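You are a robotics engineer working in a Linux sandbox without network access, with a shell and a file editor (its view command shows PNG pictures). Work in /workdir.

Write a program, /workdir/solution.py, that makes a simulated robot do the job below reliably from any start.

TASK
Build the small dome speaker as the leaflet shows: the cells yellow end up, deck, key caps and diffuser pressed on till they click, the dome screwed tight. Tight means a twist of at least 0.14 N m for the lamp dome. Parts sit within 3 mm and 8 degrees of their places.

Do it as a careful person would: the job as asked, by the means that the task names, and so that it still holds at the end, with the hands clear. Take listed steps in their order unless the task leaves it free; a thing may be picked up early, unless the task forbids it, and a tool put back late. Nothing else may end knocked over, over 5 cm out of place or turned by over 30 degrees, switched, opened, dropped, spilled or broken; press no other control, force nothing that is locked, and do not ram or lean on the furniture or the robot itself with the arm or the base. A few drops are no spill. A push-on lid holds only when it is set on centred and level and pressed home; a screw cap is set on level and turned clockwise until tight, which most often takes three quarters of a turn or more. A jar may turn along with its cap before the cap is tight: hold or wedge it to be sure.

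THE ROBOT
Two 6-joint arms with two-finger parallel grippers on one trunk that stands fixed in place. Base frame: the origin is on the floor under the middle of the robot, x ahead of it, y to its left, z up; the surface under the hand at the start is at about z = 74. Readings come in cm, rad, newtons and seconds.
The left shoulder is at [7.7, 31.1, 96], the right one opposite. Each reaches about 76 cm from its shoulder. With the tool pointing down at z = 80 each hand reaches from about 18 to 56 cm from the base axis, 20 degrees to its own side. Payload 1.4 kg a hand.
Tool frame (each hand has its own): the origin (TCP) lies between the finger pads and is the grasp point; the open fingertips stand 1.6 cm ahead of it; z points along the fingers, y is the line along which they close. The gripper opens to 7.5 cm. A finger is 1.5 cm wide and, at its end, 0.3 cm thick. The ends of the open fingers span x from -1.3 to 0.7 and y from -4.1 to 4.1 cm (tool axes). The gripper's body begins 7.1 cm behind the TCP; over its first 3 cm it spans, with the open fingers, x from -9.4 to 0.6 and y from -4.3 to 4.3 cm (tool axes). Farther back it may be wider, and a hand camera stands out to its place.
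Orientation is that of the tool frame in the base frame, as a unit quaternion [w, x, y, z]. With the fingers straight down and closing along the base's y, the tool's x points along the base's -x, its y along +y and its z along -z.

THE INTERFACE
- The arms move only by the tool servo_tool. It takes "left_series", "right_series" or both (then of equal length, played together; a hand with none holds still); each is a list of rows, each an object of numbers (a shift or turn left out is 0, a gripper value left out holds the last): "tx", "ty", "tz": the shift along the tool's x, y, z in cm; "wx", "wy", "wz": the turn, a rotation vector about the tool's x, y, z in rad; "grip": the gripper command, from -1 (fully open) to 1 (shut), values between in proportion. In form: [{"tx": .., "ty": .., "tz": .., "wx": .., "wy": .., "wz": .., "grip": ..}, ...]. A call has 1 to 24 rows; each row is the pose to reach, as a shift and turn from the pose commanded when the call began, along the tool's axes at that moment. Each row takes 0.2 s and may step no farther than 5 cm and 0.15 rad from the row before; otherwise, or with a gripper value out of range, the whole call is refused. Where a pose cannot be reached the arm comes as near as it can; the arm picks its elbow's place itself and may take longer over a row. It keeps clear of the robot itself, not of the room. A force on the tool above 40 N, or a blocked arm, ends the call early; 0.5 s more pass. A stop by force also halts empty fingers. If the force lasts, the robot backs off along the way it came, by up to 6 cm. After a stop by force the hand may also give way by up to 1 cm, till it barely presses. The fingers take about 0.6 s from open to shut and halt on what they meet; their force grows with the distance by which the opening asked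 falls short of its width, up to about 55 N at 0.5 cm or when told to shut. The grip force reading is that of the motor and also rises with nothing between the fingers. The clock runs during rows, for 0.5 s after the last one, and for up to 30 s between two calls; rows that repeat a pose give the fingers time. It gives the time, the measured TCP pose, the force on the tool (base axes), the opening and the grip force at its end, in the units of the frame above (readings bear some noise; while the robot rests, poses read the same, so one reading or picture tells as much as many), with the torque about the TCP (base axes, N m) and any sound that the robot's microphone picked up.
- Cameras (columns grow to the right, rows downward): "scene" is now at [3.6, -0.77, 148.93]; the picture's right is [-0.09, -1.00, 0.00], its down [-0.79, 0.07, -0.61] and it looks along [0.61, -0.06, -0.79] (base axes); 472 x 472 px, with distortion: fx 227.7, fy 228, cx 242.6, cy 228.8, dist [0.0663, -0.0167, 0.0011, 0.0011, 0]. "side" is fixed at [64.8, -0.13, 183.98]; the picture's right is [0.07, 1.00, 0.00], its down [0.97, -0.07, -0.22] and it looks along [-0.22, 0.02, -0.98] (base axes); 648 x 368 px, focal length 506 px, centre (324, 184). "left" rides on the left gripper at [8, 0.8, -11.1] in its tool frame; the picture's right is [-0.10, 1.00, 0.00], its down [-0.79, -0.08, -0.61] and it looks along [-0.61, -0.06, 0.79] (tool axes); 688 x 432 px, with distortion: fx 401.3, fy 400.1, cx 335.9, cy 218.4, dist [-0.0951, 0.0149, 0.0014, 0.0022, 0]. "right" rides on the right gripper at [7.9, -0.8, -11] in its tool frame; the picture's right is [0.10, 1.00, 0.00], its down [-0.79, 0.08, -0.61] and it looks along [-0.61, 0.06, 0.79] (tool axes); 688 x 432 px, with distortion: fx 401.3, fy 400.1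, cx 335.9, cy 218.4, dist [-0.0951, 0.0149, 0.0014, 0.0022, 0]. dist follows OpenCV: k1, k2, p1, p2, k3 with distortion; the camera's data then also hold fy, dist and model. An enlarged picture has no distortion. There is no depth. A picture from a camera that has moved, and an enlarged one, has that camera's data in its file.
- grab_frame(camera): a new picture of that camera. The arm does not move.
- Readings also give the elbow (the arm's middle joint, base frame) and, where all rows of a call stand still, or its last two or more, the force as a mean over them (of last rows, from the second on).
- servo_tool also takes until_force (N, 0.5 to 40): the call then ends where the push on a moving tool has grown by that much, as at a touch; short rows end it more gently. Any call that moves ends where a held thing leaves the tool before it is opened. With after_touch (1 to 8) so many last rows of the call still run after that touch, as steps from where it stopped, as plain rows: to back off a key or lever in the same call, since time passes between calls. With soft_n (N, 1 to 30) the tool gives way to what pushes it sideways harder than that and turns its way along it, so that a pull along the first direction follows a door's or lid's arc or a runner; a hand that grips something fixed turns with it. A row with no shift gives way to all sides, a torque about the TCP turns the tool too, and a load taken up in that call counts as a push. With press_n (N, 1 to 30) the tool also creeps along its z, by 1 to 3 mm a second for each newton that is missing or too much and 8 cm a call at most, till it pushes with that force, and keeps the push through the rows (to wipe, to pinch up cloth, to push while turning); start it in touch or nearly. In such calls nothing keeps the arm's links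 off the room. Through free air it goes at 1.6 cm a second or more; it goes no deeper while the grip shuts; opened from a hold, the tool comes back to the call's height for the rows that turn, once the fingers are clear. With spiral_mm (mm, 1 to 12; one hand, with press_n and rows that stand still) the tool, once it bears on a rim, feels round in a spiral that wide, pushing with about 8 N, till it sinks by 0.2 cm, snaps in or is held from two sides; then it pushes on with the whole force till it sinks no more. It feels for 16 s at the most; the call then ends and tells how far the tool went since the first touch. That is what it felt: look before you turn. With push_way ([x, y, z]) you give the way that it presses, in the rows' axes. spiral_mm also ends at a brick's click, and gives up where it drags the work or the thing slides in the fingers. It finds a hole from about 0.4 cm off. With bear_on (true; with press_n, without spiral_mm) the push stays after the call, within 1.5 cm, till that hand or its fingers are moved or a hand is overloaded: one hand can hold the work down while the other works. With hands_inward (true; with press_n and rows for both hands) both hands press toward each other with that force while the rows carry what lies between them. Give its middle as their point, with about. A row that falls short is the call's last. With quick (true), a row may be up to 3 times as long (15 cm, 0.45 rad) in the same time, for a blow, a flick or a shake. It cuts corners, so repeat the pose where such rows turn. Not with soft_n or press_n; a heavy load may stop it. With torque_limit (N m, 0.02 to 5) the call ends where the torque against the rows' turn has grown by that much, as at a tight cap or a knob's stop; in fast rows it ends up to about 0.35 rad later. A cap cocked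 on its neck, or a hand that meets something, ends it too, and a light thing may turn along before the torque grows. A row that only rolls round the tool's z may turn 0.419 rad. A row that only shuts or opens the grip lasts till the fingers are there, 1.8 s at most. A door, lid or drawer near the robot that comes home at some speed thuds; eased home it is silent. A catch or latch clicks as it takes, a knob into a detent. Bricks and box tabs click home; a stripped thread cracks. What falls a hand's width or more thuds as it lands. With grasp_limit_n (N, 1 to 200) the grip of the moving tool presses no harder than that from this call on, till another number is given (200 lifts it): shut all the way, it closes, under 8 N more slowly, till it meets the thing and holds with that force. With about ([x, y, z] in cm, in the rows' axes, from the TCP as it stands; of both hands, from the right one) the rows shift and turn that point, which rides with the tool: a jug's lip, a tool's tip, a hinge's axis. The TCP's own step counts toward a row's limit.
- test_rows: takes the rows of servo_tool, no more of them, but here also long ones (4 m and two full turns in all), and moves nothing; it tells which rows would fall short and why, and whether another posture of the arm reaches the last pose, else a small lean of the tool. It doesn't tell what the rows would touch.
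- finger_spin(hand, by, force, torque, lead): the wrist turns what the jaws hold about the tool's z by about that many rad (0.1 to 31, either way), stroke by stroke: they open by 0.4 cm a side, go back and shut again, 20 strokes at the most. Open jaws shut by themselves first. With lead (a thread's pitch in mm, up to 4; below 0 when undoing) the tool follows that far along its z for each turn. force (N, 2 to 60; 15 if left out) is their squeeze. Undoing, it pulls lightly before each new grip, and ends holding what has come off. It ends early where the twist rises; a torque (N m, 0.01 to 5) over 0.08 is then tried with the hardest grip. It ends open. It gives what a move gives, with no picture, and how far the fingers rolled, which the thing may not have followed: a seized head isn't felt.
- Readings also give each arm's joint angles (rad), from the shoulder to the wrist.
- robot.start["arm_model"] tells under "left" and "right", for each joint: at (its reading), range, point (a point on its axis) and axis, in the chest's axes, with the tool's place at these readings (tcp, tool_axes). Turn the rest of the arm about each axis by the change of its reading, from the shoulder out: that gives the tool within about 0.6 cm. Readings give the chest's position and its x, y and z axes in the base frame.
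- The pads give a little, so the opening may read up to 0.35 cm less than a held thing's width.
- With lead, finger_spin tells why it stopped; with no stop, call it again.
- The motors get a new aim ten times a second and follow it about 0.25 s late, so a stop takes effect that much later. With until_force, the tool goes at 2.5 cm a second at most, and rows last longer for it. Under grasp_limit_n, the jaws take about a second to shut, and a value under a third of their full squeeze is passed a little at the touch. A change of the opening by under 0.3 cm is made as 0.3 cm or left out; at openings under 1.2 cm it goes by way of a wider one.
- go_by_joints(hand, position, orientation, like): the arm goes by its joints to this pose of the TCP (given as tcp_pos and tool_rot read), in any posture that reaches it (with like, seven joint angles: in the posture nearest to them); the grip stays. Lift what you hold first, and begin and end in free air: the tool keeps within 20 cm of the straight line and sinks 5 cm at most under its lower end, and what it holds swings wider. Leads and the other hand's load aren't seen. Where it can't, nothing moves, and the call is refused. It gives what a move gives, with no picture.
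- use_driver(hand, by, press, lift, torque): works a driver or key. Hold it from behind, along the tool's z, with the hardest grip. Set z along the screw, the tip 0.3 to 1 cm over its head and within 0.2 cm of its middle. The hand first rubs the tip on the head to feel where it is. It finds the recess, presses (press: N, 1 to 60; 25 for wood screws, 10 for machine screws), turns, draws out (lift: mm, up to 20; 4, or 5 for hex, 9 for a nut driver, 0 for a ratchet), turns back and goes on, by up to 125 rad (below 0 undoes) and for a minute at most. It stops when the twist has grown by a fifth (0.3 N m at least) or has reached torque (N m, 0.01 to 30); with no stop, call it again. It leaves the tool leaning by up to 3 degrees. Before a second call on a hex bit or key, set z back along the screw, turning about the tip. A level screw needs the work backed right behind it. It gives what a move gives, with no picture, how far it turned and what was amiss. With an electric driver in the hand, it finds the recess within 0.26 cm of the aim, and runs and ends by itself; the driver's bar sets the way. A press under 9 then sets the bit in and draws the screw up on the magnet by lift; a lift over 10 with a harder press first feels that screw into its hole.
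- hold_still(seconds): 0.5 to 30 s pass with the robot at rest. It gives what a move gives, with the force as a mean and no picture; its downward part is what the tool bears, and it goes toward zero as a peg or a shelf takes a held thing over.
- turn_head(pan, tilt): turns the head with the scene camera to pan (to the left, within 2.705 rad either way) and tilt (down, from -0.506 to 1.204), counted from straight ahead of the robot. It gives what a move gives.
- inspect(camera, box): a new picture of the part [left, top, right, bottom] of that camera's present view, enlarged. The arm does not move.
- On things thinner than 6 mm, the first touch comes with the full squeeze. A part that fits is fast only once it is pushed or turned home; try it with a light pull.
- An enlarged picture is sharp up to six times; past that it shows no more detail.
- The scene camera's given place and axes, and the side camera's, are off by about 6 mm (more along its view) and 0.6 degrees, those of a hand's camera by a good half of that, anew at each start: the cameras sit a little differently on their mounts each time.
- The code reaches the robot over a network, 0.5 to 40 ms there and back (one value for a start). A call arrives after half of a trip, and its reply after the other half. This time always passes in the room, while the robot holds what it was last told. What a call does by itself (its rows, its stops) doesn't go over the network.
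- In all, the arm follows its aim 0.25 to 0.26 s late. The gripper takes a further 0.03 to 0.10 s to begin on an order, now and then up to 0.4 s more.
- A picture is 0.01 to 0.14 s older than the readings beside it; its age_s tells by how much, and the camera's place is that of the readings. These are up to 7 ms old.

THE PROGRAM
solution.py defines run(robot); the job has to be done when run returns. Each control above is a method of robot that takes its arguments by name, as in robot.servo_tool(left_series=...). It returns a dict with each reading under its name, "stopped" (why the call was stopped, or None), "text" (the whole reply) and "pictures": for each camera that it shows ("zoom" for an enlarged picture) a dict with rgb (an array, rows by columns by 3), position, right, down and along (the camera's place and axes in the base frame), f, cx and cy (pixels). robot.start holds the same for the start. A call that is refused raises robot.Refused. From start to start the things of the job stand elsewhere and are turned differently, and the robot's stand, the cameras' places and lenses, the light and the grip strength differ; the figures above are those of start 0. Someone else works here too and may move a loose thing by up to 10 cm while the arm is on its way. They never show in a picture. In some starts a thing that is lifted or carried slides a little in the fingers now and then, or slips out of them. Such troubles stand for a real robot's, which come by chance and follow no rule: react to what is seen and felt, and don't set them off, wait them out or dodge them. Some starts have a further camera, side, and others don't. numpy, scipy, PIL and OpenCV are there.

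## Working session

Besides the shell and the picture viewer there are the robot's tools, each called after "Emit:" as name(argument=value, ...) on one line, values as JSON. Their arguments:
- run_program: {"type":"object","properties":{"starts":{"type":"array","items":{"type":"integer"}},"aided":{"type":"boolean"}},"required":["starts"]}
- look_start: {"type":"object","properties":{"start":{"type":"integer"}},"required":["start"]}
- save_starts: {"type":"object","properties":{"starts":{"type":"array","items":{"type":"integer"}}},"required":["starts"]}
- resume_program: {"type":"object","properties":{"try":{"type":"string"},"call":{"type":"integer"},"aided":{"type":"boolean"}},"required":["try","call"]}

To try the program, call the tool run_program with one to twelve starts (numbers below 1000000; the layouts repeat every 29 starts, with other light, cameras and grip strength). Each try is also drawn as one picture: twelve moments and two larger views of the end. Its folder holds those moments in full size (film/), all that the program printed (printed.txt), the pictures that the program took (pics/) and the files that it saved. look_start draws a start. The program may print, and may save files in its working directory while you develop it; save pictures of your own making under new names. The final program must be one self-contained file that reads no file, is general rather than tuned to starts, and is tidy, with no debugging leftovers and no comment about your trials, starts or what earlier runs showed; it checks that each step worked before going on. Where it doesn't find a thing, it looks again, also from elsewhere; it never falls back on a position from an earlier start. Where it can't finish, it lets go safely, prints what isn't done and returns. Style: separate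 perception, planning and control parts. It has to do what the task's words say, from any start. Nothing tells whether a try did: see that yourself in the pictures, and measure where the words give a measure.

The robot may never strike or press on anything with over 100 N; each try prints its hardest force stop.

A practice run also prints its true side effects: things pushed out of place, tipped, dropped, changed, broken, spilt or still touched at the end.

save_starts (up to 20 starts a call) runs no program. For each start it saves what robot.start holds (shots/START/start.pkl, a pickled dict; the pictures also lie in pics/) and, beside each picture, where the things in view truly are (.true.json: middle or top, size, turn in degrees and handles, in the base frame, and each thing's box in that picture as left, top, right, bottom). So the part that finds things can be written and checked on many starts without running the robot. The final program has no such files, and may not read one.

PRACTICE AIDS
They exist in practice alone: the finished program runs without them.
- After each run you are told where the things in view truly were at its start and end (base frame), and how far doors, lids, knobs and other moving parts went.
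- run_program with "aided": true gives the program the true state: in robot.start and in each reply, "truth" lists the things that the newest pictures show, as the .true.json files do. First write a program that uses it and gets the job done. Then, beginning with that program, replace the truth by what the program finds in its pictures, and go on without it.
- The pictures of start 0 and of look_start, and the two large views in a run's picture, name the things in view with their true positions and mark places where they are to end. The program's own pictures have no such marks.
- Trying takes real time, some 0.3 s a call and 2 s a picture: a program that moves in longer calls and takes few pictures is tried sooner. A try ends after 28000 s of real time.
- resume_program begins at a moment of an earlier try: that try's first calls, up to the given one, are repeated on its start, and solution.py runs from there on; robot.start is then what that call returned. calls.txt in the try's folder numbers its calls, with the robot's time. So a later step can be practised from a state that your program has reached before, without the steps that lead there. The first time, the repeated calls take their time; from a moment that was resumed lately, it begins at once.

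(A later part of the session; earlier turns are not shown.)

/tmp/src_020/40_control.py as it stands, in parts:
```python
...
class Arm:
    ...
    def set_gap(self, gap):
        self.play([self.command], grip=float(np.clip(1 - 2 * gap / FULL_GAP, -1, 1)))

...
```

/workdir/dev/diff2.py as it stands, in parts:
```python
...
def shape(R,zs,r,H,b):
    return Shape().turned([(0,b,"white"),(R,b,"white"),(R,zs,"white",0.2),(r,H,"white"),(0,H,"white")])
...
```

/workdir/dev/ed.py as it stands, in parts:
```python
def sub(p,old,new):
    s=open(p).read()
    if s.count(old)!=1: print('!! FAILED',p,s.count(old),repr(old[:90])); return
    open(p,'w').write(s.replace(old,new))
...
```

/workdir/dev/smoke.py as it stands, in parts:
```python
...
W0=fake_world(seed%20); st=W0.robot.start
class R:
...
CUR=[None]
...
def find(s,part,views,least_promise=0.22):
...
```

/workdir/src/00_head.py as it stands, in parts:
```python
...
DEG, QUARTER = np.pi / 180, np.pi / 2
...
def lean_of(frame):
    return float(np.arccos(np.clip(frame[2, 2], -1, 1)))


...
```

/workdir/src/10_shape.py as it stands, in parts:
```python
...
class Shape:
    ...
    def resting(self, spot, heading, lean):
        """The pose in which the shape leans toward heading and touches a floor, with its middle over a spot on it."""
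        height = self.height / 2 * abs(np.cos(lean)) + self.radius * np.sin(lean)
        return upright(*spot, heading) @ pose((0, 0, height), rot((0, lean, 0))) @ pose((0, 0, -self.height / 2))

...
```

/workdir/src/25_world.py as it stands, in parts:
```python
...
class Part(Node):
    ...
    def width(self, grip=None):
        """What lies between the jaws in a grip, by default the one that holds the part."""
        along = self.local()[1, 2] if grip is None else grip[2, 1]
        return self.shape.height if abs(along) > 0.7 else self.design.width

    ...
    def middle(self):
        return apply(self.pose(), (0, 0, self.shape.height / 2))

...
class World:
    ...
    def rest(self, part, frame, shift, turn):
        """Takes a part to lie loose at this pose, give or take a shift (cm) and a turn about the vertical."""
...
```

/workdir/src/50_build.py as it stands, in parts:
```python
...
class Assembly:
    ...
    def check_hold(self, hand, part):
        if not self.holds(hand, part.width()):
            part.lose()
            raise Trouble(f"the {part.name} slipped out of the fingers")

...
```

```bash
cd /workdir && cat src/50_build*; cat dev/tail.py dev/faults.py dev/f1.py
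```

```text
# ======================================================================
# The assembly
# ======================================================================

PARKING = {"left": pose((25, 45, 98), hand_rotation(0.6, 0)), "right": pose((24, -48, 98), hand_rotation(-0.7, 0))}
SEARCH_ORDER = ("board", "foot", "grille", "driver", "deck", "dome", "cell", "spacer", "red key cap",
                "yellow key cap", "diffuser")
GRIP_FORCE = 200
TIGHT, TIGHT_ENOUGH = 0.30, 0.22      # N m as read: 0.14 and room for the friction of the thread and the wrist
ATTEMPTS, STROKES = 12, 9


class Assembly:
    def __init__(self, robot):
        self.world = World(robot)
        self.arms = {side: Arm(self.world, side) for side in PARKING}
        self.foot = self.world.foot

    def other(self, arm):
        return next(each for each in self.arms.values() if each is not arm)

    def arm_for(self, part):
        """The nearer arm, unless the part has been beyond it."""
        return min(self.arms.values(), key=lambda arm: np.hypot(*(part.middle()[:2] - arm.hand.kinematics.base))
                   + 30 * part.beyond.count(arm.hand))

    def guides(self):
        """The parts of the speaker that show where the next part has to go, the topmost first."""
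        done = {each.name: each for each in self.world.parts if each.done}
        names = (("deck", "grille") if "deck" in done else ("grille", "driver", "foot") if "grille" in done
                 else ("driver", "board", "foot"))
        return [done[name] for name in names if name in done]

    # ---- finding things

    def park(self):
        for side, arm in self.arms.items():
            arm.travel(PARKING[side])

    def survey(self):
        """Checks with the head camera where the speaker and the loose parts are; returns those that had gone."""
        world = self.world
        self.park()
        views = world.head_views()
        loose = [part for part in world.parts if not part.done and not isinstance(part.parent, Hand)]
        parts = [world.speaker()] * self.foot.done + sorted(loose, key=lambda part: SEARCH_ORDER.index(part.name))
        gone = [part for part in parts if not (part.is_known() and world.is_still_there(part, views))]
        for part in gone:
            part.lose()
        for part in gone:
            world.find(part, views)
        return gone

    def search(self, part):
        """Looks over the table for a part with the hands' cameras."""
        world = self.world
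        for arm in self.arms.values():
            side = np.sign(arm.hand.kinematics.base[1])
            for x, y in ((32, 8), (50, 10), (50, 30), (50, 48), (32, 32)) * (not world.held_by(arm.hand)):
                view = plan_view(world, arm.hand, np.array([x, side * y, TABLE]), 38, 0.0, 15 * DEG)
                if view is not None:
                    arm.travel(view, FULL_GAP)
                    if world.find(part, [world.overview(arm.hand)], least_promise=0.35):
                        return
            arm.travel(PARKING[arm.hand.side])
        raise Trouble(f"the {part.name} is nowhere to be seen")

    def examine(self, arm, part, turn=0.0, tilt=20 * DEG, gap=None):
        """Looks at a part from nearby."""
        world, hand = self.world, arm.hand
        distance = np.clip(4.4 * np.hypot(part.shape.radius, part.shape.height / 2), 19, 31)
        view = plan_view(world, hand, part.middle(), distance, turn, tilt)
        if view is None:
            part.beyond.append(hand)
            raise Trouble(f"the {part.name} cannot be seen from nearby")
        arm.travel(view, gap)
        if not hand.has_seen_fingers:
            world.look_at_fingers(hand)
        is_there = not part.has_fallen or world.look_how_it_rests(hand, part)
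        if not (is_there and world.look(hand, part, match_any_heading)):
            part.false_leads.append(part.middle())
            part.lose()
            raise Trouble(f"the {part.name} is not where it was")
        part.has_fallen = part.lean > 0

    def calibrate(self, arm):
        """Looks at the foot from several sides, which shows how far the joints lie from their readings."""
        for turn, tilt in ((0, 35), (35, 20), (-35, 20)):
            self.examine(arm, self.foot, turn * DEG, tilt * DEG)

    def watch(self, arm):
        """Sets a hand where its camera has the speaker in view, out of the other hand's way."""
        side = 1 if arm.hand.side == "right" else -1
        middle = apply(self.foot.pose(), (0, 0, 8))
        for heading, distance in product((65, 75, 55, 85), (40, 36, 44)):
            tool = view_pose(middle, hand_rotation(side * heading * DEG, 40 * DEG), distance, 20 * DEG)
            if strain(arm.hand, tool) < 3:
                if np.linalg.norm(difference(arm.hand.pose(), tool)[:3]) > 3:
                    arm.travel(tool, FULL_GAP)
                return

    # ---- taking and setting down

    def grasp(self, arm, part, grip):
        """Brings the open jaws down around a part, looking on the way, and shuts them."""
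        world, hand, expected = self.world, arm.hand, part.middle()
        width, depth = part.width(grip), part.depth(part.pose() @ grip)
        arm.travel(shifted(part.pose() @ grip, (0, 0, depth + 1.3)), opening(width, TAKE_SPARE))
        for height in (depth + 0.1, 0):
            if not world.look(hand, part) or np.linalg.norm(part.middle() - expected) > 1.2:
                raise Trouble(f"the {part.name} is not under the hand")
            arm.steer(part.pose() @ grip, FINGERTIP)
            if arm.lower(part.pose() @ grip, FINGERTIP, height) > height + 0.2:
                part.misses.append(heading_of(hand.pose()))
                raise Trouble(f"the fingers were held up over the {part.name}")
        arm.clamp(GRIP_FORCE)
        if not self.holds(hand, width) or hand.gap > width + 0.07:
            part.misses.append(heading_of(hand.pose()))
            raise Trouble(f"the jaws did not shut on the {part.name}")

    def take(self, arm, part, transfer):
        if transfer is None:
            part.beyond.append(arm.hand)
            raise Trouble(f"the {part.name} is out of reach")
        self.grasp(arm, part, transfer.grip)
        self.world.hold(part, arm.hand, transfer.grip)
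        arm.rise(2.0)
        self.check_hold(arm.hand, part)
        self.world.look(arm.hand, part)

    @staticmethod
    def holds(hand, width):
        return hand.gap > max(width - 0.45, 0.15)

    def check_hold(self, hand, part):
        if not self.holds(hand, part.width()):
            part.lose()
            raise Trouble(f"the {part.name} slipped out of the fingers")

    def let_go(self, arm, part):
        arm.ease()
        arm.set_gap(opening(part.width(), LEAVE_SPARE))

    def set_down(self, arm, part, place):
        """Sets the part in a hand down on the table."""
        world, hand = self.world, arm.hand
        arm.travel(shifted(place @ inverse(part.local()), (0, 0, 2.2)))
        self.check_hold(hand, part)
        part.doubt(0.1, 0.02, 0.1, 0.01, 0.04, 0.01)
        world.look(hand, part)
        arm.lower(place @ inverse(part.local()), part.local()[:3, 3], -1.0)
        rest = part.shape.at_rest(part.pose(), world.table.pose()[2, 3])
        self.let_go(arm, part)
        world.rest(part, rest, 0.3, 0.05)
        part.misses.clear()
        arm.rise(min(part.depth(hand.pose()), 3) + 1.5)
        world.look(hand, part)

    def move(self, arm, part, transfer):
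        self.take(arm, part, transfer)
        self.set_down(arm, part, transfer.goal)

    def stand_up(self, arm, part):
        """Brings a fallen part to a free spot and there stands it up, a quarter turn at a time."""
        for plan in (plan_clearing, plan_righting, plan_righting):
            self.move(arm, part, plan(self.world, arm.hand, part))
            self.examine(arm, part)
            if not part.has_fallen:
                return
        raise Trouble(f"the {part.name} does not stay standing")

    def bring_foot(self, foot):
        """Sets the foot down where both hands can work on it."""
        arm = self.arm_for(foot)
        self.calibrate(arm)
        self.move(arm, foot, plan_transfer(self.world, arm.hand, foot, sites(self.world)))
        self.watch(arm)
        self.calibrate(self.other(arm))

    # ---- fitting

    def align(self, arm, part):
        """Looks at a part and the speaker with both hands' cameras; tells whether the part was seen."""
        world, guides = self.world, self.guides()
        hands = arm.hand, self.other(arm).hand
        views = [world.picture_of(hand, [part, guides[0]]) for hand in hands]

        def sightings(parts, wide):
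            return [world.sight(hand.camera, view, each, wide=wide) for each in parts for hand, view in zip(hands, views)]

        if sum(sightings(guides, False)) <= 0 and sum(sightings(guides, True)) <= 0:
            self.foot.lose()
            raise Trouble("the speaker is not where it was")
        world.sight_fingers(hands[1].camera, views[1], hands[0])
        return max(sightings([part], True)) > 0

    def insert(self, arm, part, planned):
        """Brings the part in a hand down on its seat, with the tool about as planned."""
        world, hand, design = self.world, arm.hand, part.design

        def goal():
            seat = world.seat(part)
            if not design.keyed:
                seat = seat @ upright(0, 0, 0, yaw_of(inverse(seat) @ planned @ part.local()))
            return seat @ inverse(part.local())

        headroom, expected = world.headroom(part), world.seat(part)
        final = [design.entry + 0.5, design.entry - 0.35]
        stages = [headroom + 0.5, *final] if headroom > design.entry + 1 else final
        arm.travel(shifted(goal(), (0, 0, headroom + 1.8)))
        self.check_hold(hand, part)
        for _ in range(4):
            part.doubt(0.1, 0.02, 0.1, 0.01, 0.04, 0.01)
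            for height in stages:
                self.align(arm, part)
                if np.linalg.norm((world.seat(part) - expected)[:3, 3]) > 2:
                    raise Trouble("the speaker has been moved")
                arm.steer(goal(), part.local()[:3, 3])
                left = arm.lower(goal(), part.local()[:3, 3], height)
                self.check_hold(hand, part)
                if left > height + 0.15:
                    break
            else:
                left = arm.lower(goal(), part.local()[:3, 3], -0.6, gain=0.3)
                if left < design.proud + 0.2:
                    return
            arm.ease()
            arm.rise(max(design.entry - left, 0) + 1.0)
            stages = [left + 0.5, *final] if left > final[0] else final
            self.foot.doubt(0.1, 0.1, 0, 0, 0, 0.02)
        raise Trouble(f"the {part.name} does not go on")

    def fit(self, part):
        world, design = self.world, part.design
        arm = self.arm_for(part)
        self.watch(self.other(arm))
        self.examine(arm, part, gap=opening(design.width, TAKE_SPARE))
        if part.has_fallen:
            self.stand_up(arm, part)
        transfer = plan_transfer(world, arm.hand, part, seats(world, part))
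        if transfer is None:
            self.move(arm, part, plan_transfer(world, arm.hand, part, free_spots(world, arm.hand, part, 0.0)))
            part.beyond.append(arm.hand)
            raise Trouble(f"the {part.name} has to be gripped anew")
        self.take(arm, part, transfer)
        arm.heard = ""
        self.insert(arm, part, transfer.goal @ transfer.grip)
        if design.clicks and not arm.press(part.local()[:3, 3], range(4, 31, 3), lambda: "snap" in arm.heard):
            raise Trouble(f"the {part.name} does not click")
        place = part.pose()
        self.let_go(arm, part)
        world.settle(part, place)
        arm.rise(design.entry + 2.5)
        seen = self.align(arm, part)
        if not design.clicks and not (seen and part.is_seated(design.proud)):
            raise Trouble(f"the {part.name} does not sit in its place")

    def tighten(self, dome):
        """Screws the dome down stroke by stroke. Pushing on it keeps the speaker from turning along."""
        world = self.world
        arm = self.arm_for(dome)
        self.watch(self.other(arm))
        push, most_push = 20, 26
        for _ in range(STROKES):
            grip, sweep = plan_stroke(world, arm.hand, dome)
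            if sweep < 20 * DEG:
                dome.beyond.append(arm.hand)
                raise Trouble("the dome is out of reach")
            self.grasp(arm, dome, grip)
            heading = yaw_of(self.foot.pose())
            twist = arm.twist(dome.middle(), sweep, push, TIGHT)
            arm.set_gap(FULL_GAP)
            arm.rise(dome.depth(arm.hand.pose()) + 1.5)
            self.foot.doubt(0.3, 0.3, 0, 0, 0, 0.1)
            dome.doubt(0, 0, 0.2, 0, 0, 0)
            world.look(self.other(arm).hand, world.speaker(), match_any_heading)
            if not self.align(arm, dome):
                raise Trouble("the dome is not on the deck")
            turned_along = abs(wrap(yaw_of(self.foot.pose()) - heading)) > 20 * DEG
            if dome.is_seated() and twist >= (TIGHT_ENOUGH if turned_along and push == most_push else TIGHT):
                return
            if turned_along:
                push = most_push
        raise Trouble("the dome does not get tight")

    # ---- the whole job

    def relax(self):
        """Ends all pushing, and opens the jaws that carry no part."""
        for arm in self.arms.values():
            arm.ease()
            part = self.world.held_by(arm.hand)
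            if part and not self.holds(arm.hand, part.width()):
                part.lose()
            if arm.hand.gripping and not self.world.held_by(arm.hand):
                arm.set_gap(min(arm.hand.gap + 1.0, FULL_GAP))

    def free_hands(self):
        """Sets down what the hands carry."""
        for arm in self.arms.values():
            if part := self.world.held_by(arm.hand):
                place = plan_spot(self.world, arm.hand, part)
                if place is None:
                    raise Trouble(f"there is no room for the {part.name}")
                self.set_down(arm, part, place)

    def recover(self, part):
        """Looks anew where the speaker and a part are, and empties the hands."""
        self.relax()
        speaker = self.world.speaker()
        if speaker in self.survey():
            if not speaker.is_known():
                self.search(speaker)
            arm = self.arm_for(speaker)
            self.examine(self.other(arm) if self.world.held_by(arm.hand) else arm, speaker)
            self.park()
        self.free_hands()
        if not part.is_known():
            part.has_fallen |= part.design.topples > 0
            self.search(part)

    def attempt(self, step, part):
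        """Tries a step till it works, looking anew after each failure. Returns the last trouble, or None."""
        last = None
        for _ in range(ATTEMPTS):
            try:
                if last or not part.is_known():
                    self.recover(part)
                step(part)
                part.done = True
                return None
            except (Trouble, np.linalg.LinAlgError, cv2.error) as trouble:
                last = trouble
        return last

    def withdraw(self):
        """Leaves the hands empty and clear of everything."""
        for action in (self.relax, self.free_hands) * 2 + (self.park,):
            try:
                action()
            except Trouble as trouble:
                print(f"While withdrawing, {trouble}.")

    def build(self):
        foot, *parts = self.world.parts
        steps = [("set the foot in reach", self.bring_foot, foot)]
        steps += [(f"fit the {part.name}", self.fit, part) for part in parts]
        steps += [("screw the dome tight", self.tighten, parts[-1])]
        while steps and not (trouble := self.attempt(*steps[0][1:])):
            steps.pop(0)
        self.withdraw()
        if steps:
            print(f"Stopped because {trouble}. Not done: {', '.join(name for name, _, _ in steps)}.")
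        else:
            print("The speaker is built.")


def run(robot):
    Assembly(robot).build()


# ---------------- development hooks ----------------
import pickle, time, traceback, os
np.set_printoptions(precision=2, suppress=True, linewidth=200)
NAMES={'speaker foot':'foot','battery cell':'cell','circuit board':'board','spacer sleeve':'spacer','speaker driver':'driver','grille sleeve':'grille','lamp deck':'deck','power key cap':'red key cap','light key cap':'yellow key cap','light diffuser':'diffuser','lamp dome':'dome'}
class DBG: calls=0; truth=[]; pics=0; t0=time.time(); clock=0; last=None; world=None; overlay={}; all=[]; verbose=True
def say(*a):
    with open('log.txt','a') as f: print('[%d %.0fs]'%(DBG.calls,DBG.clock),*a,file=f)
def _ti(s,*a):
    Exception.__init__(s,*a); say('TROUBLE',*a); print(DBG.calls,*a)
Trouble.__init__=_ti
_SU=Belief.surprise
def _su(s,*a):
    r=_SU(s,*a)
    for m in DBG.all[::-1]+[DBG.last]:
        if m.frame is a[2]: m.surprise=r; break
    return r
Belief.surprise=_su
class Spy:
    def __init__(s,robot): s._r=robot; s.start=robot.start; s.Refused=robot.Refused
    def __getattr__(s,n):
        f=getattr(s._r,n)
        def g(**k):
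            r=f(**k); DBG.calls+=1; DBG.clock=r.get('clock',DBG.clock)
            if n in('inspect','grab_frame'): DBG.truth=r.get('truth',[]); DBG.pics+=1
            else:
                extra=[l for l in r['text'].split('\n') if l.strip() and not l.startswith(('clock','left_','right_','chest','head pan','left joints','right joints','stops so far'))]
                if extra: say('TEXT',n,' | '.join(extra)[:300])
            return r
        return g
def _truth_of(part):
    ts=[t for t in DBG.truth if NAMES.get(t['name'])==part.name]
    if not ts: return None
    return min(ts,key=lambda t:np.linalg.norm(np.array(t['centre'])-part.middle()))
_M=Match.__init__
def _mi(s,*a,**k): _M(s,*a,**k); s.guess=a[2]; DBG.last=s; DBG.all.append(s)
Match.__init__=_mi
def _draw(view,m,ok):
    key=id(view)
    if key not in DBG.overlay:
        DBG.overlay={key:(view,DBG.calls,(255*(view.rgb/255.)**0.6).astype(np.uint8))}|dict(list(DBG.overlay.items())[:2])
    _,n,im=DBG.overlay[key]
    o=Outline(view,m.shape,m.frame,m.others)
    if o.count:
        for p in o.place(m.frame)[0]: cv2.circle(im,tuple(np.round(p*16).astype(int)),12,(0,255,0) if ok else (255,0,0),-1,cv2.LINE_AA,4)
    cv2.imwrite('ov_%04d_%d.jpg'%(n,view.serial),im[::-1,::-1,::-1],[1,88])
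_V=View.__init__
def _vi(s,p): _V(s,p); s.serial=DBG.pics
View.__init__=_vi
_S=World.sight
def _side(camera): return camera.parent.side[0] if camera.parent else 'h'
def _sight(s,camera,view,part,*a,**k):
    guess=s.belief.predict(camera,part)[0]; DBG.all=[]; r=_S(s,camera,view,part,*a,**k); ok=r>0
    ms=[m for m in DBG.all if hasattr(m,'surprise')] or DBG.all; m=ms[-1]
    if r==0: return r
    t=_truth_of(part); d=difference(guess,m.frame)
    say('  sight p%d'%view.serial,_side(camera),part.name,('OK2' if len(DBG.all)==2 or len(ms)==2 else 'OK') if ok else 'NO','sc %.2f n %.0f col %.2f sur %s'%(m.score,m.samples,m.colour_score(),'/'.join('%.0f'%getattr(x,'surprise',-1) for x in ms)),'d',d[:3],(d[3:]/DEG).round(1),
        *(('err',part.middle()-t['centre'],'yaw %.1f'%(wrap(yaw_of(part.pose())-t['yaw']*DEG)/DEG) if part.design.keyed else '','lean %.1f/%s'%(lean_of(part.pose())/DEG,t['tilt'])) if t else ()))
    _draw(view,m,ok); return r
World.sight=_sight
_F=World.sight_fingers
def _sf(s,camera,view,owner):
    ok=_F(s,camera,view,owner); m=DBG.last; d=difference(m.guess,m.frame)
    if m.samples: say('  fingers p%d'%view.serial,_side(camera),owner.side[0],'OK' if ok else 'NO','sc %.2f n %.0f sur %.0f'%(m.score,m.samples,getattr(m,'surprise',-1)),'d',d[:3],(d[3:]/DEG).round(1)); _draw(view,m,ok)
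    return ok
World.sight_fingers=_sf
def _wrap(cls,name,show):
    f=getattr(cls,name)
    def g(s,*a,**k):
        r=f(s,*a,**k); show(s,r,*a,**k); return r
    setattr(cls,name,g)
def _ht(tool): return '%s h%.0f t%.0f'%(tool[:3,3],np.degrees(np.arctan2(-tool[0,1],tool[1,1])),np.degrees(np.arcsin(-tool[2,0])))
_wrap(World,'find',lambda s,r,part,*a,**k: say('find',part.name,r,part.middle(),'%.0f'%(yaw_of(part.pose())/DEG)))
_wrap(Arm,'travel',lambda s,r,goal,*a,**k: say('travel',s.hand.side[0],_ht(goal),'miss',(s.hand.pose()-goal)[:3,3],'gap',s.hand.gap))
_wrap(Arm,'lower',lambda s,r,goal,point,height,*a,**k: say('lower',s.hand.side[0],'to %.2f left %.2f'%(height,r),'miss',apply(s.hand.pose(),point)-apply(goal,point),difference(goal,s.hand.pose())[3:]/DEG,'F',s.hand.force))
_wrap(World,'look_at_fingers',lambda s,r,h: say('mount',h.side,h.has_seen_fingers,'%.2f'%DBG.last.score,s.belief[h.camera][:3]))
_wrap(Arm,'clamp',lambda s,r,*a,**k: say('clamp gap',s.hand.gap))
_wrap(Arm,'twist',lambda s,r,axis,sweep,push,*a: say('twist %.2f sweep %.0f push'%(r,sweep/DEG),push))
def _step(name):
    f=getattr(Assembly,name)
    def g(s,part):
        say('STEP',name,part.name); f(s,part)
        say('DONE',part.name,difference(pose(part.design.seat),part.local()),[(t['name'],t['centre'],t['yaw']) for t in DBG.truth if NAMES.get(t['name']) in (part.name,'foot','deck')])
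    setattr(Assembly,name,g)
for n in ('bring_foot','fit','tighten'): _step(n)
_P=Arm.play
def _play(s,commands,*a,**k):
    r=_P(s,commands,*a,**k)
    with open('steps.txt','a') as f: print(DBG.calls,s.hand.side[0],len(commands),'read',s.hand.reading[:3,3],'lag',(s.hand.reading-s.command)[:3,3],difference(s.command,s.hand.reading)[3:]/DEG,'F',s.hand.force,'T',s.hand.torque,'gap',s.hand.gap,file=f)
    return r
Arm.play=_play
_run=run
def run(robot):
    try: _run(Spy(robot))
    except Exception: say('EXC',traceback.format_exc()); print('EXC',traceback.format_exc()[-300:])
    say('end; pictures',DBG.pics,'cpu %.0f'%time.process_time(),'real %.0f'%(time.time()-DBG.t0))


# ---------------- fault injection for practice ----------------
KEYS={115.06: 0, 105.12: 1, 105.64: 2, 111.72: 3, 98.09: 4, 118.68: 5, 71.48: 6, 81.43: 7, 76.71: 8, 115.29: 9, 108.58: 10, 71.95: 11, 79.74: 12, 70.75: 13, 104.64: 14, 76.1: 15, 71.1: 16, 78.11: 17, 69.61: 18, 110.13: 19}

FAULTS={}
def _key(robot):
    k=float(sum(robot.start['right_tcp_pos'])); return KEYS[min(KEYS,key=lambda x:abs(x-k))]
def _pop(kind,name):
    for f in DBG.faults:
        if f[0]==kind and f[1]==name: DBG.faults.remove(f); say('FAULT',f); print(DBG.calls,'FAULT',f); return f[2:]
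def _shift(part,dx,dy,yaw):
    part.frame=shifted(turned_about(part.frame,part.frame[:3,3],yaw*DEG),(dx,dy,0))
_T=Assembly.take
def _take(s,arm,part,grip):
    _T(s,arm,part,grip)
    f=_pop('speaker',part.name)
    if f: _shift(s.foot,*f)
    f=_pop('slide',part.name)
    if f:
        piv=pose((0,0,1.0)); part.frame=pose((f[0],0,f[1]))@piv@pose((0,0,0),rot((0,f[2]*DEG,0)))@inverse(piv)@part.frame
    f=_pop('drop',part.name)
    if f:
        if f[0]: arm.travel(shifted(arm.hand.pose(),f))
        arm.set_gap(arm.hand.gap+1.2); arm.clamp(200)
Assembly.take=_take
_G=Assembly.grasp
def _grasp(s,arm,part,grip):
    if part.done and getattr(DBG,'strokes',0)==1:
        f=_pop('speaker','stroke')
        if f: _shift(s.foot,*f)
    DBG.strokes=getattr(DBG,'strokes',0)+part.done
    f=_pop('loose',part.name)
    if f: _shift(part,*f)
    _G(s,arm,part,grip)
Assembly.grasp=_grasp
_SI=sites
def sites(world):
    f=_pop('site','')
    if f: DBG.site=f
    if not hasattr(DBG,'site'): return _SI(world)
    x,y,yaw=DBG.site
    return [(world.table.pose()@upright(x,y,0,(turn+yaw)*DEG),(turn/40)**2) for turn in range(-170,181,10)]
_run2=run
def run(robot):
    DBG.faults=list(FAULTS.get(_key(robot),[])); _run2(robot)
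FAULTS.update({
 0:[('speaker','cell',-5,6,20),('speaker','deck',4,-7,-15),('speaker','stroke',-3,5,10)],
 1:[('speaker','board',-6,-5,-25),('speaker','red key cap',-2,8,20),('loose','dome',-3,2,0)],
 2:[('speaker','spacer',2,9,10),('speaker','diffuser',-4,-6,25),('loose','grille',2,2,0)],
 3:[('speaker','driver',-7,2,-20),('speaker','dome',2,-3,15),('loose','cell',2,-2,0)],
 4:[('speaker','grille',-3,-8,25),('speaker','yellow key cap',2,2,-10),('loose','foot',3,-2,20)],
 6:[('speaker','cell',2,2,-10),('speaker','grille',2,-2,10),('speaker','dome',-6,6,-20),('speaker','spacer',-1,1,10)],
 7:[('slide','cell',0.3,0.3,8),('slide','board',0.2,-0.2,-8),('slide','spacer',-0.2,0.2,10),('slide','driver',0.3,0.2,8),('slide','grille',0.3,-0.4,6),('slide','deck',0.3,0.1,-7),('slide','red key cap',0.2,0.1,10),('slide','diffuser',0.3,-0.3,10),('slide','dome',-0.3,0.4,-10),('slide','foot',0.2,0.4,5)],
 8:[('site','',25,7,-40)],
 10:[('site','',35,-8,-130)],
 11:[('drop','board',0),('drop','spacer',0),('drop','deck',0),('drop','red key cap',0),('drop','dome',0)],
 12:[('drop','foot',0),('drop','cell',0),('drop','driver',0),('drop','grille',0),('drop','diffuser',0)],
 13:[('drop','board',-12,0,6),('drop','driver',-14,-2,8),('drop','deck',-15,6,8),('drop','dome',-12,8,8)],
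})
```

```bash
cd /workdir && cat dev/smoke.py dev/tk2.py dev/spk.py; cat dev/ed.py
```

```text
"""Runs the whole logic on a stand-in robot without pictures, to catch plain errors."""
exec(open('/workdir/dev/tk2.py').read())
import random
seed=int(sys.argv[1]); rnd=random.Random(seed); P=float(sys.argv[2]) if len(sys.argv)>2 else 0.0
W0=fake_world(seed%20); st=W0.robot.start
class R:
    class Refused(Exception): pass
    start=st
    def __init__(s):
        s.r=dict(st); s.cmd={k:h.reading for k,h in W0.hands.items()}; s.n=0; s.tq=0
    def servo_tool(s,left_series=None,right_series=None,**k):
        side='left' if left_series else 'right'; rows=left_series or right_series; s.n+=1
        row=rows[-1]; c=s.cmd[side]=nudged(s.cmd[side],np.array([row[x] for x in Arm.ROW]))
        h=A.world.hands[side]; j=h.kinematics.solve(c,h.joints); j=h.joints if j is None else j
        q=Rotation.from_matrix(c[:3,:3]).as_quat(); r=s.r
        r[side+'_tcp_pos']=c[:3,3].tolist(); r[side+'_tool_rot']=[q[3],*q[:3]]; r[side+'_joint angles']=[j[0],j[1],0,*j[2:]]
        if 'grip' in row:
            if row['grip']==1.0: r[side+'_finger_gap']=CUR[0].design.width-0.1; r[side+'_gripper_force']=50
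            else: r[side+'_finger_gap']=(1-row['grip'])*3.75; r[side+'_gripper_force']=0
        r[side+'_torque']=[0,0,0.4*(rnd.random()<0.6)]
        return r|{'text':'snap' if rnd.random()<0.3 else '','stopped':None}
CUR=[None]
_g=Assembly.grasp
def g(s,arm,part,grip): CUR[0]=part; _g(s,arm,part,grip)
Assembly.grasp=g
World.picture=lambda s,*a: None
World.head_views=lambda s: None
World.is_still_there=lambda s,p,v: rnd.random()>P
def sight(s,camera,view,part,matcher=Match,wide=True):
    s._scenery(camera,part); return -1 if getattr(s,'blind',0)>0 else 30
def pic(s,*a): s.blind=3 if rnd.random()<P/2 else getattr(s,'blind',0)-1
World.picture=pic
World.sight=sight
World.sight_fingers=lambda *a: True
World.look_at_fingers=lambda *a: None
World.overview=lambda *a: None
def find(s,part,views,least_promise=0.22):
    if rnd.random()<2*P: return False
    w=part.whole()
    if w.frame[:3,3].any(): f=s.table.pose()@w.local() if abs(w.frame[2,3])<1 and w.frame[0,3]>10 else None
    else: f=None
    if f is None:
        o=W0.parts[s.parts.index(w)]
        f=o.pose() if o.is_known() else upright(45,-20,74.4)
    s.rest(w,f,0.1,0.01); return True
World.find=find
_l=Arm.lower
Arm.lower=lambda s,goal,point,height,**k: _l(s,goal,point,max(height,0),**k)
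_t=Trouble.__init__
def ti(s,*a): _t(s,*a); print('  T',robot.n,*a)
Trouble.__init__=ti
robot=R(); t0=time.time(); A=Assembly(robot); A.build(); print(robot.n,'%.0fs'%(time.time()-t0))
import glob,pickle,os,sys,json,time
import numpy as np
np.set_printoptions(precision=2, suppress=True, linewidth=170)
for n in sorted(glob.glob('/workdir/src/*.py')): exec(compile(open(n).read(),n,'exec'),globals())
NAMES={'speaker foot':'foot','battery cell':'cell','circuit board':'board','spacer sleeve':'spacer','speaker driver':'driver','grille sleeve':'grille','lamp deck':'deck','power key cap':'red key cap','light key cap':'yellow key cap','light diffuser':'diffuser','lamp dome':'dome'}
def tpose(t): return upright(t['centre'][0],t['centre'][1],t['foot_top_z'][0],t['yaw']*DEG)
class Fake:
    def __init__(s,st): s.start=st
def fake_world(s):
    st=pickle.load(open(f'/workdir/shots/{s}/start.pkl','rb')); W=World(Fake(st)); T={}
    for f in glob.glob(f'/workdir/shots/{s}/pics/*.true.json'):
        for t in json.load(open(f))['things']: T[(t['name'],tuple(t['centre']))]=t
    for t in T.values():
        p=[p for p in W.parts if p.name==NAMES.get(t['name']) and not p.parent]
        if p: W.rest(p[0],tpose(t),0.1,0.01)
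    return W
def put(h,tool):
    j=h.joints_for(tool); h.move_to(h.kinematics.forward(j)[0],j)
def ht(tool): return round(np.degrees(np.arctan2(-tool[0,1],tool[1,1]))),round(np.degrees(np.arcsin(-tool[2,0])))
from PIL import Image
def load_pic(path):
    d=json.load(open(path[:-4]+'.json')); d['rgb']=np.array(Image.open(path).convert('RGB')); return d
exec(open('/workdir/dev/tk2.py').read())
run='/workdir/runs/019_start0'
z=sorted(glob.glob(run+'/pics/*_zoom.png'),key=lambda p:int(os.path.basename(p).split('_')[0]))
# serial p: count of inspect/grab_frame calls (p1 = scene)
H=[p for p in z if json.load(open(p[:-4]+'.json'))['position'][2]>140]; print(len(H),[os.path.basename(h)[:-9] for h in H[::7]])
def pic(p): return View(load_pic(H[p]))
def stage(n):
    W=fake_world(0)
    for side,h in W.hands.items(): put(h,PARKING[side])
    W.rest(W.foot,upright(28,5,74,0.3),0.3,0.05); W.foot.done=True
    for p in W.parts[1:n]: W.settle(p,W.foot.pose()); p.done=True
    return W
for n,first in ((1,7),(8,21),(13,35)):
    W=stage(n); t0=time.time()
    vs=[pic(first+i) for i in range(7)]
    W.head=Node(W.belief,None,vs[0].frame.copy(),variances(0.6,0.6,1,0.01,0.01,0.01))
    views=[(v,W.head) for v in vs]
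    sp=W.speaker(); print('still',W.is_still_there(sp,views),time.time()-t0); sp.lose()
    others=[(o.shape,o.pose()) for o in W.known()]
    for m,pl in search_table([(v,c.pose()) for v,c in views],sp.shape,[upright(0,0,0.2,0.3)],others)[:4]:
        print('  ',pl[:3,3],round(yaw_of(pl)/DEG),'merit %.2f sc %.2f n %.0f'%(m.merit(),m.score,m.samples))
    print(W.find(sp,views),W.foot.pose()[:3,3],yaw_of(W.foot.pose())/DEG,W.is_still_there(sp,views),'%.1fs'%(time.time()-t0))
    print(Room(W,W.hands['left']).clearance(moved_balls(PARKING['left'],hand_balls(7.5)),0))
def sub(p,old,new):
    s=open(p).read()
    if s.count(old)!=1: print('!! FAILED',p,s.count(old),repr(old[:90])); return
    open(p,'w').write(s.replace(old,new))
def between(p,a,b):
    s=open(p).read(); i=s.index(a); return s[i:s.index(b,i)]
```

```bash
cd /workdir && python3 - <<'E'
exec(open('dev/ed.py').read())
sub('dev/smoke.py',"def find(s,part,views,least_promise=0.22):","def find(s,part,views,least_promise=0.22,spots=()):")
sub('dev/smoke.py',"CUR[0].design.width-0.1","CUR[0][0].width(CUR[0][1])-0.1")
sub('dev/smoke.py',"CUR[0]=part;","CUR[0]=part,grip;")
sub('dev/smoke.py',"World.overview=lambda *a: None","World.overview=lambda *a: None\nFALL=len(sys.argv)>3")
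sub('dev/smoke.py',"    s.rest(w,f,0.1,0.01); return True","""    if FALL and w.has_fallen and w.design.topples and not w.done and not getattr(w,'fell',0):
        w.fell=1; f=w.shape.resting((*W0.parts[s.parts.index(w)].middle()[:2],74.4),rnd.random()*6,rnd.choice(range(1,w.design.topples+1))*QUARTER); print('fell',w.name,lean_of(f))
    s.rest(w,f,0.1,0.01); return True""")
sub('dev/smoke.py',"robot=R(); t0","""_tk=Assembly.take
def tk(s,arm,part,tr):
    _tk(s,arm,part,tr)
    if FALL and part.design.topples and not getattr(part,'dropped',0):
        part.dropped=1; arm.set_gap(0.0); s.check_hold(arm.hand,part)
Assembly.take=tk
robot=R(); t0""")
E
(time python3 dev/smoke.py 0 0) 2>&1 | tail -8 & (time python3 dev/smoke.py 3 0.0 fall) 2>&1 | tail -40; wait
```

```text
The speaker is built.
551 35s

real	0m36.338s
user	0m35.392s
sys	0m0.174s
The speaker is built.
562 38s

real	0m38.818s
user	0m38.053s
sys	0m0.147s
```

```bash
cd /workdir && sed -i 's/arm.set_gap(0.0); s.check_hold/arm.set_gap(0.05); s.check_hold/' dev/smoke.py && (time python3 dev/smoke.py 1 0.0 fall) 2>&1 | tail -50 & (cd /workdir; sleep 1; time python3 dev/smoke.py 3 0.08) 2>&1 | tail -40; wait
```

```text
  T 136 the speaker is not where it was
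  T 147 the speaker is not where it was
  T 155 the speaker is not where it was
  T 345 the speaker is not where it was
  T 356 the speaker is not where it was
  T 366 the speaker is not where it was
  T 582 the speaker is not where it was
  T 594 the speaker is not where it was
  T 604 the speaker is not where it was
  T 612 the speaker is not where it was
  T 696 the speaker is not where it was
  T 706 the speaker is not where it was
  T 714 the speaker is not where it was
  T 735 the diffuser is not under the hand
  T 748 the diffuser is not where it was
  T 760 the diffuser is not where it was
  T 772 the diffuser is not where it was
  T 784 the diffuser is not where it was
  T 796 the diffuser is not where it was
  T 808 the diffuser is not where it was
  T 823 the diffuser is not under the hand
  T 836 the diffuser is not where it was
Stopped because the diffuser is not where it was. Not done: fit the diffuser, fit the dome, screw the dome tight.
845 55s

real	0m55.716s
user	0m54.969s
sys	0m0.052s
  T 68 the cell slipped out of the fingers
fell cell 1.5707963267948966
  T 138 the cell slipped out of the fingers
fell cell 3.141592638688632
  T 243 the spacer slipped out of the fingers
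fell spacer 1.5707963267948966
  T 307 the spacer slipped out of the fingers
fell spacer 1.5707963267948966
  T 489 the red key cap slipped out of the fingers
fell red key cap 1.5707963267948966
  T 609 the yellow key cap slipped out of the fingers
fell yellow key cap 1.5707963267948966
  T 731 the diffuser slipped out of the fingers
fell diffuser 1.5707963267948966
  T 798 the dome slipped out of the fingers
fell dome 1.5707963267948966
The speaker is built.
888 64s

real	1m4.242s
user	1m3.914s
sys	0m0.063s
```

```bash
cd /workdir && grep -n -E "FAULT|TROUBLE|find |DONE" runs/020_start12/log.txt | cut -c1-200 | tail -30; grep -n -E "FAULT|TROUBLE|find " runs/020_start11/log.txt | cut -c1-160 | tail -32;  grep -n -E "FAULT|TROUBLE|find " runs/020_start13/log.txt | cut -c1-160 | tail -22
```

```text
565:[930 942s] find diffuser False [ 53.23 -35.67   2.41] 18
567:[933 945s] find diffuser False [ 53.23 -35.67   2.41] 18
569:[936 948s] find diffuser False [ 53.23 -35.67   2.41] 18
571:[939 952s] find diffuser False [ 53.23 -35.67   2.41] 18
574:[946 964s] find diffuser True [ 68.7  -13.58  76.08] 18
579:[955 978s] TROUBLE the diffuser is not where it was
584:[970 991s] find diffuser False [ 68.68 -13.58   2.41] 18
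586:[974 998s] find diffuser False [ 68.68 -13.58   2.41] 18
588:[977 1002s] find diffuser False [ 68.68 -13.58   2.41] 18
590:[980 1005s] find diffuser False [ 68.68 -13.58   2.41] 18
592:[983 1008s] find diffuser False [ 68.68 -13.58   2.41] 18
594:[987 1013s] find diffuser False [ 68.68 -13.58   2.41] 18
597:[993 1024s] find diffuser False [ 68.68 -13.58   2.41] 18
599:[996 1027s] find diffuser False [ 68.68 -13.58   2.41] 18
601:[1000 1031s] find diffuser False [ 68.68 -13.58   2.41] 18
603:[1003 1034s] find diffuser False [ 68.68 -13.58   2.41] 18
605:[1006 1038s] find diffuser False [ 68.68 -13.58   2.41] 18
607:[1008 1043s] TROUBLE the diffuser is nowhere to be seen
612:[1021 1048s] find diffuser False [ 68.66 -13.59   2.41] 18
614:[1024 1054s] find diffuser False [ 68.66 -13.59   2.41] 18
616:[1027 1058s] find diffuser False [ 68.66 -13.59   2.41] 18
618:[1030 1061s] find diffuser False [ 68.66 -13.59   2.41] 18
620:[1033 1064s] find diffuser False [ 68.66 -13.59   2.41] 18
622:[1036 1068s] find diffuser False [ 68.66 -13.59   2.41] 18
625:[1041 1078s] find diffuser False [ 68.66 -13.59   2.41] 18
627:[1044 1081s] find diffuser False [ 68.66 -13.59   2.41] 18
629:[1047 1084s] find diffuser False [ 68.66 -13.59   2.41] 18
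631:[1050 1087s] find diffuser False [ 68.66 -13.59   2.41] 18
633:[1053 1092s] find diffuser False [ 68.66 -13.59   2.41] 18
635:[1055 1096s] TROUBLE the diffuser is nowhere to be seen
533:[914 948s] find red key cap False [ 29.55 -20.48   1.02] -0
535:[917 952s] find red key cap False [ 29.55 -20.48   1.02] -0
538:[922 961s] find red key cap False [ 29.55 -20.48   1.02] -0
540:[926 964s] find red key cap False [ 29.55 -20.48   1.02] -0
542:[929 967s] find red key cap False [ 29.55 -20.48   1.02] -0
544:[933 971s] find red key cap False [ 29.55 -20.48   1.02] -0
546:[936 975s] find red key cap False [ 29.55 -20.48   1.02] -0
548:[938 979s] TROUBLE the red key cap is nowhere to be seen
555:[951 983s] find red key cap False [ 29.54 -20.48   1.02] -0
557:[954 989s] find red key cap False [ 29.54 -20.48   1.02] -0
559:[957 992s] find red key cap False [ 29.54 -20.48   1.02] -0
561:[960 995s] find red key cap False [ 29.54 -20.48   1.02] -0
563:[963 997s] find red key cap False [ 29.54 -20.48   1.02] -0
565:[967 1002s] find red key cap False [ 29.54 -20.48   1.02] -0
568:[972 1011s] find red key cap False [ 29.54 -20.48   1.02] -0
570:[975 1014s] find red key cap False [ 29.54 -20.48   1.02] -0
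572:[978 1016s] find red key cap False [ 29.54 -20.48   1.02] -0
574:[982 1020s] find red key cap False [ 29.54 -20.48   1.02] -0
576:[986 1024s] find red key cap False [ 29.54 -20.48   1.02] -0
578:[988 1028s] TROUBLE the red key cap is nowhere to be seen
585:[1001 1033s] find red key cap False [ 29.54 -20.48   1.02] -0
587:[1004 1039s] find red key cap False [ 29.54 -20.48   1.02] -0
589:[1007 1042s] find red key cap False [ 29.54 -20.48   1.02] -0
591:[1010 1045s] find red key cap False [ 29.54 -20.48   1.02] -0
593:[1013 1047s] find red key cap False [ 29.54 -20.48   1.02] -0
595:[1016 1051s] find red key cap False [ 29.54 -20.48   1.02] -0
598:[1022 1061s] find red key cap False [ 29.54 -20.48   1.02] -0
600:[1025 1064s] find red key cap False [ 29.54 -20.48   1.02] -0
602:[1028 1066s] find red key cap False [ 29.54 -20.48   1.02] -0
604:[1031 1069s] find red key cap False [ 29.54 -20.48   1.02] -0
606:[1035 1074s] find red key cap False [ 29.54 -20.48   1.02] -0
608:[1037 1078s] TROUBLE the red key cap is nowhere to be seen
255:[397 424s] find board False [42.05 13.67  1.05] -66
257:[400 427s] find board False [42.05 13.67  1.05] -66
259:[403 431s] find board False [42.05 13.67  1.05] -66
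261:[406 434s] find board False [42.05 13.67  1.05] -66
264:[412 444s] find board False [42.05 13.67  1.05] -66
266:[415 448s] find board False [42.05 13.67  1.05] -66
268:[418 451s] find board False [42.05 13.67  1.05] -66
270:[422 454s] find board False [42.05 13.67  1.05] -66
272:[425 458s] find board False [42.05 13.67  1.05] -66
274:[428 462s] TROUBLE the board is nowhere to be seen
287:[441 467s] find board False [42.05 13.67  1.05] -66
289:[444 473s] find board False [42.05 13.67  1.05] -66
291:[448 477s] find board False [42.05 13.67  1.05] -66
293:[451 480s] find board False [42.05 13.67  1.05] -66
295:[454 483s] find board False [42.05 13.67  1.05] -66
297:[458 487s] find board False [42.05 13.67  1.05] -66
300:[464 498s] find board False [42.05 13.67  1.05] -66
302:[468 501s] find board False [42.05 13.67  1.05] -66
304:[471 505s] find board False [42.05 13.67  1.05] -66
306:[474 507s] find board False [42.05 13.67  1.05] -66
308:[477 511s] find board False [42.05 13.67  1.05] -66
310:[479 514s] TROUBLE the board is nowhere to be seen
```

```bash
cd /workdir && ls runs/020_start11/ | head -20; ls runs/020_start11/pics | tail -20; ls runs/020_start11/pics | wc -l; cat runs/020_start11/printed.txt | tail -20; tail -5 runs/020_start11/calls.txt
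```

```text
calls.txt
film
film.png
log.txt
ov_0020_10.jpg
ov_0024_11.jpg
ov_0027_12.jpg
ov_0033_13.jpg
ov_0038_14.jpg
ov_0048_15.jpg
ov_0055_16.jpg
ov_0062_17.jpg
ov_0072_19.jpg
ov_0075_20.jpg
ov_0078_21.jpg
ov_0083_22.jpg
ov_0087_23.jpg
ov_0095_24.jpg
ov_0104_25.jpg
ov_0111_26.jpg
960_zoom.json
960_zoom.png
963_zoom.json
963_zoom.png
966_zoom.json
966_zoom.png
970_zoom.json
970_zoom.png
973_zoom.json
973_zoom.png
978_zoom.json
978_zoom.png
982_zoom.json
982_zoom.png
985_zoom.json
985_zoom.png
989_zoom.json
989_zoom.png
993_zoom.json
993_zoom.png
496
232 FAULT ('drop', 'board', 0)
238 the board slipped out of the fingers
330 FAULT ('drop', 'spacer', 0)
336 the spacer slipped out of the fingers
609 FAULT ('drop', 'deck', 0)
615 the deck slipped out of the fingers
716 FAULT ('drop', 'red key cap', 0)
723 the red key cap slipped out of the fingers
771 the speaker is not where it was
812 the red key cap is not where it was
834 the red key cap is not where it was
887 the red key cap is nowhere to be seen
938 the red key cap is nowhere to be seen
988 the red key cap is nowhere to be seen
1037 the red key cap is nowhere to be seen
Stopped because the red key cap is nowhere to be seen. Not done: fit the red key cap, fit the yellow key cap, fit the diffuser, fit the dome, screw the dome tight.
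1041 1080.8 s servo_tool
1042 1081.6 s servo_tool
1043 1082.4 s servo_tool
1044 1083.2 s servo_tool
1045 1084.0 s servo_tool
```

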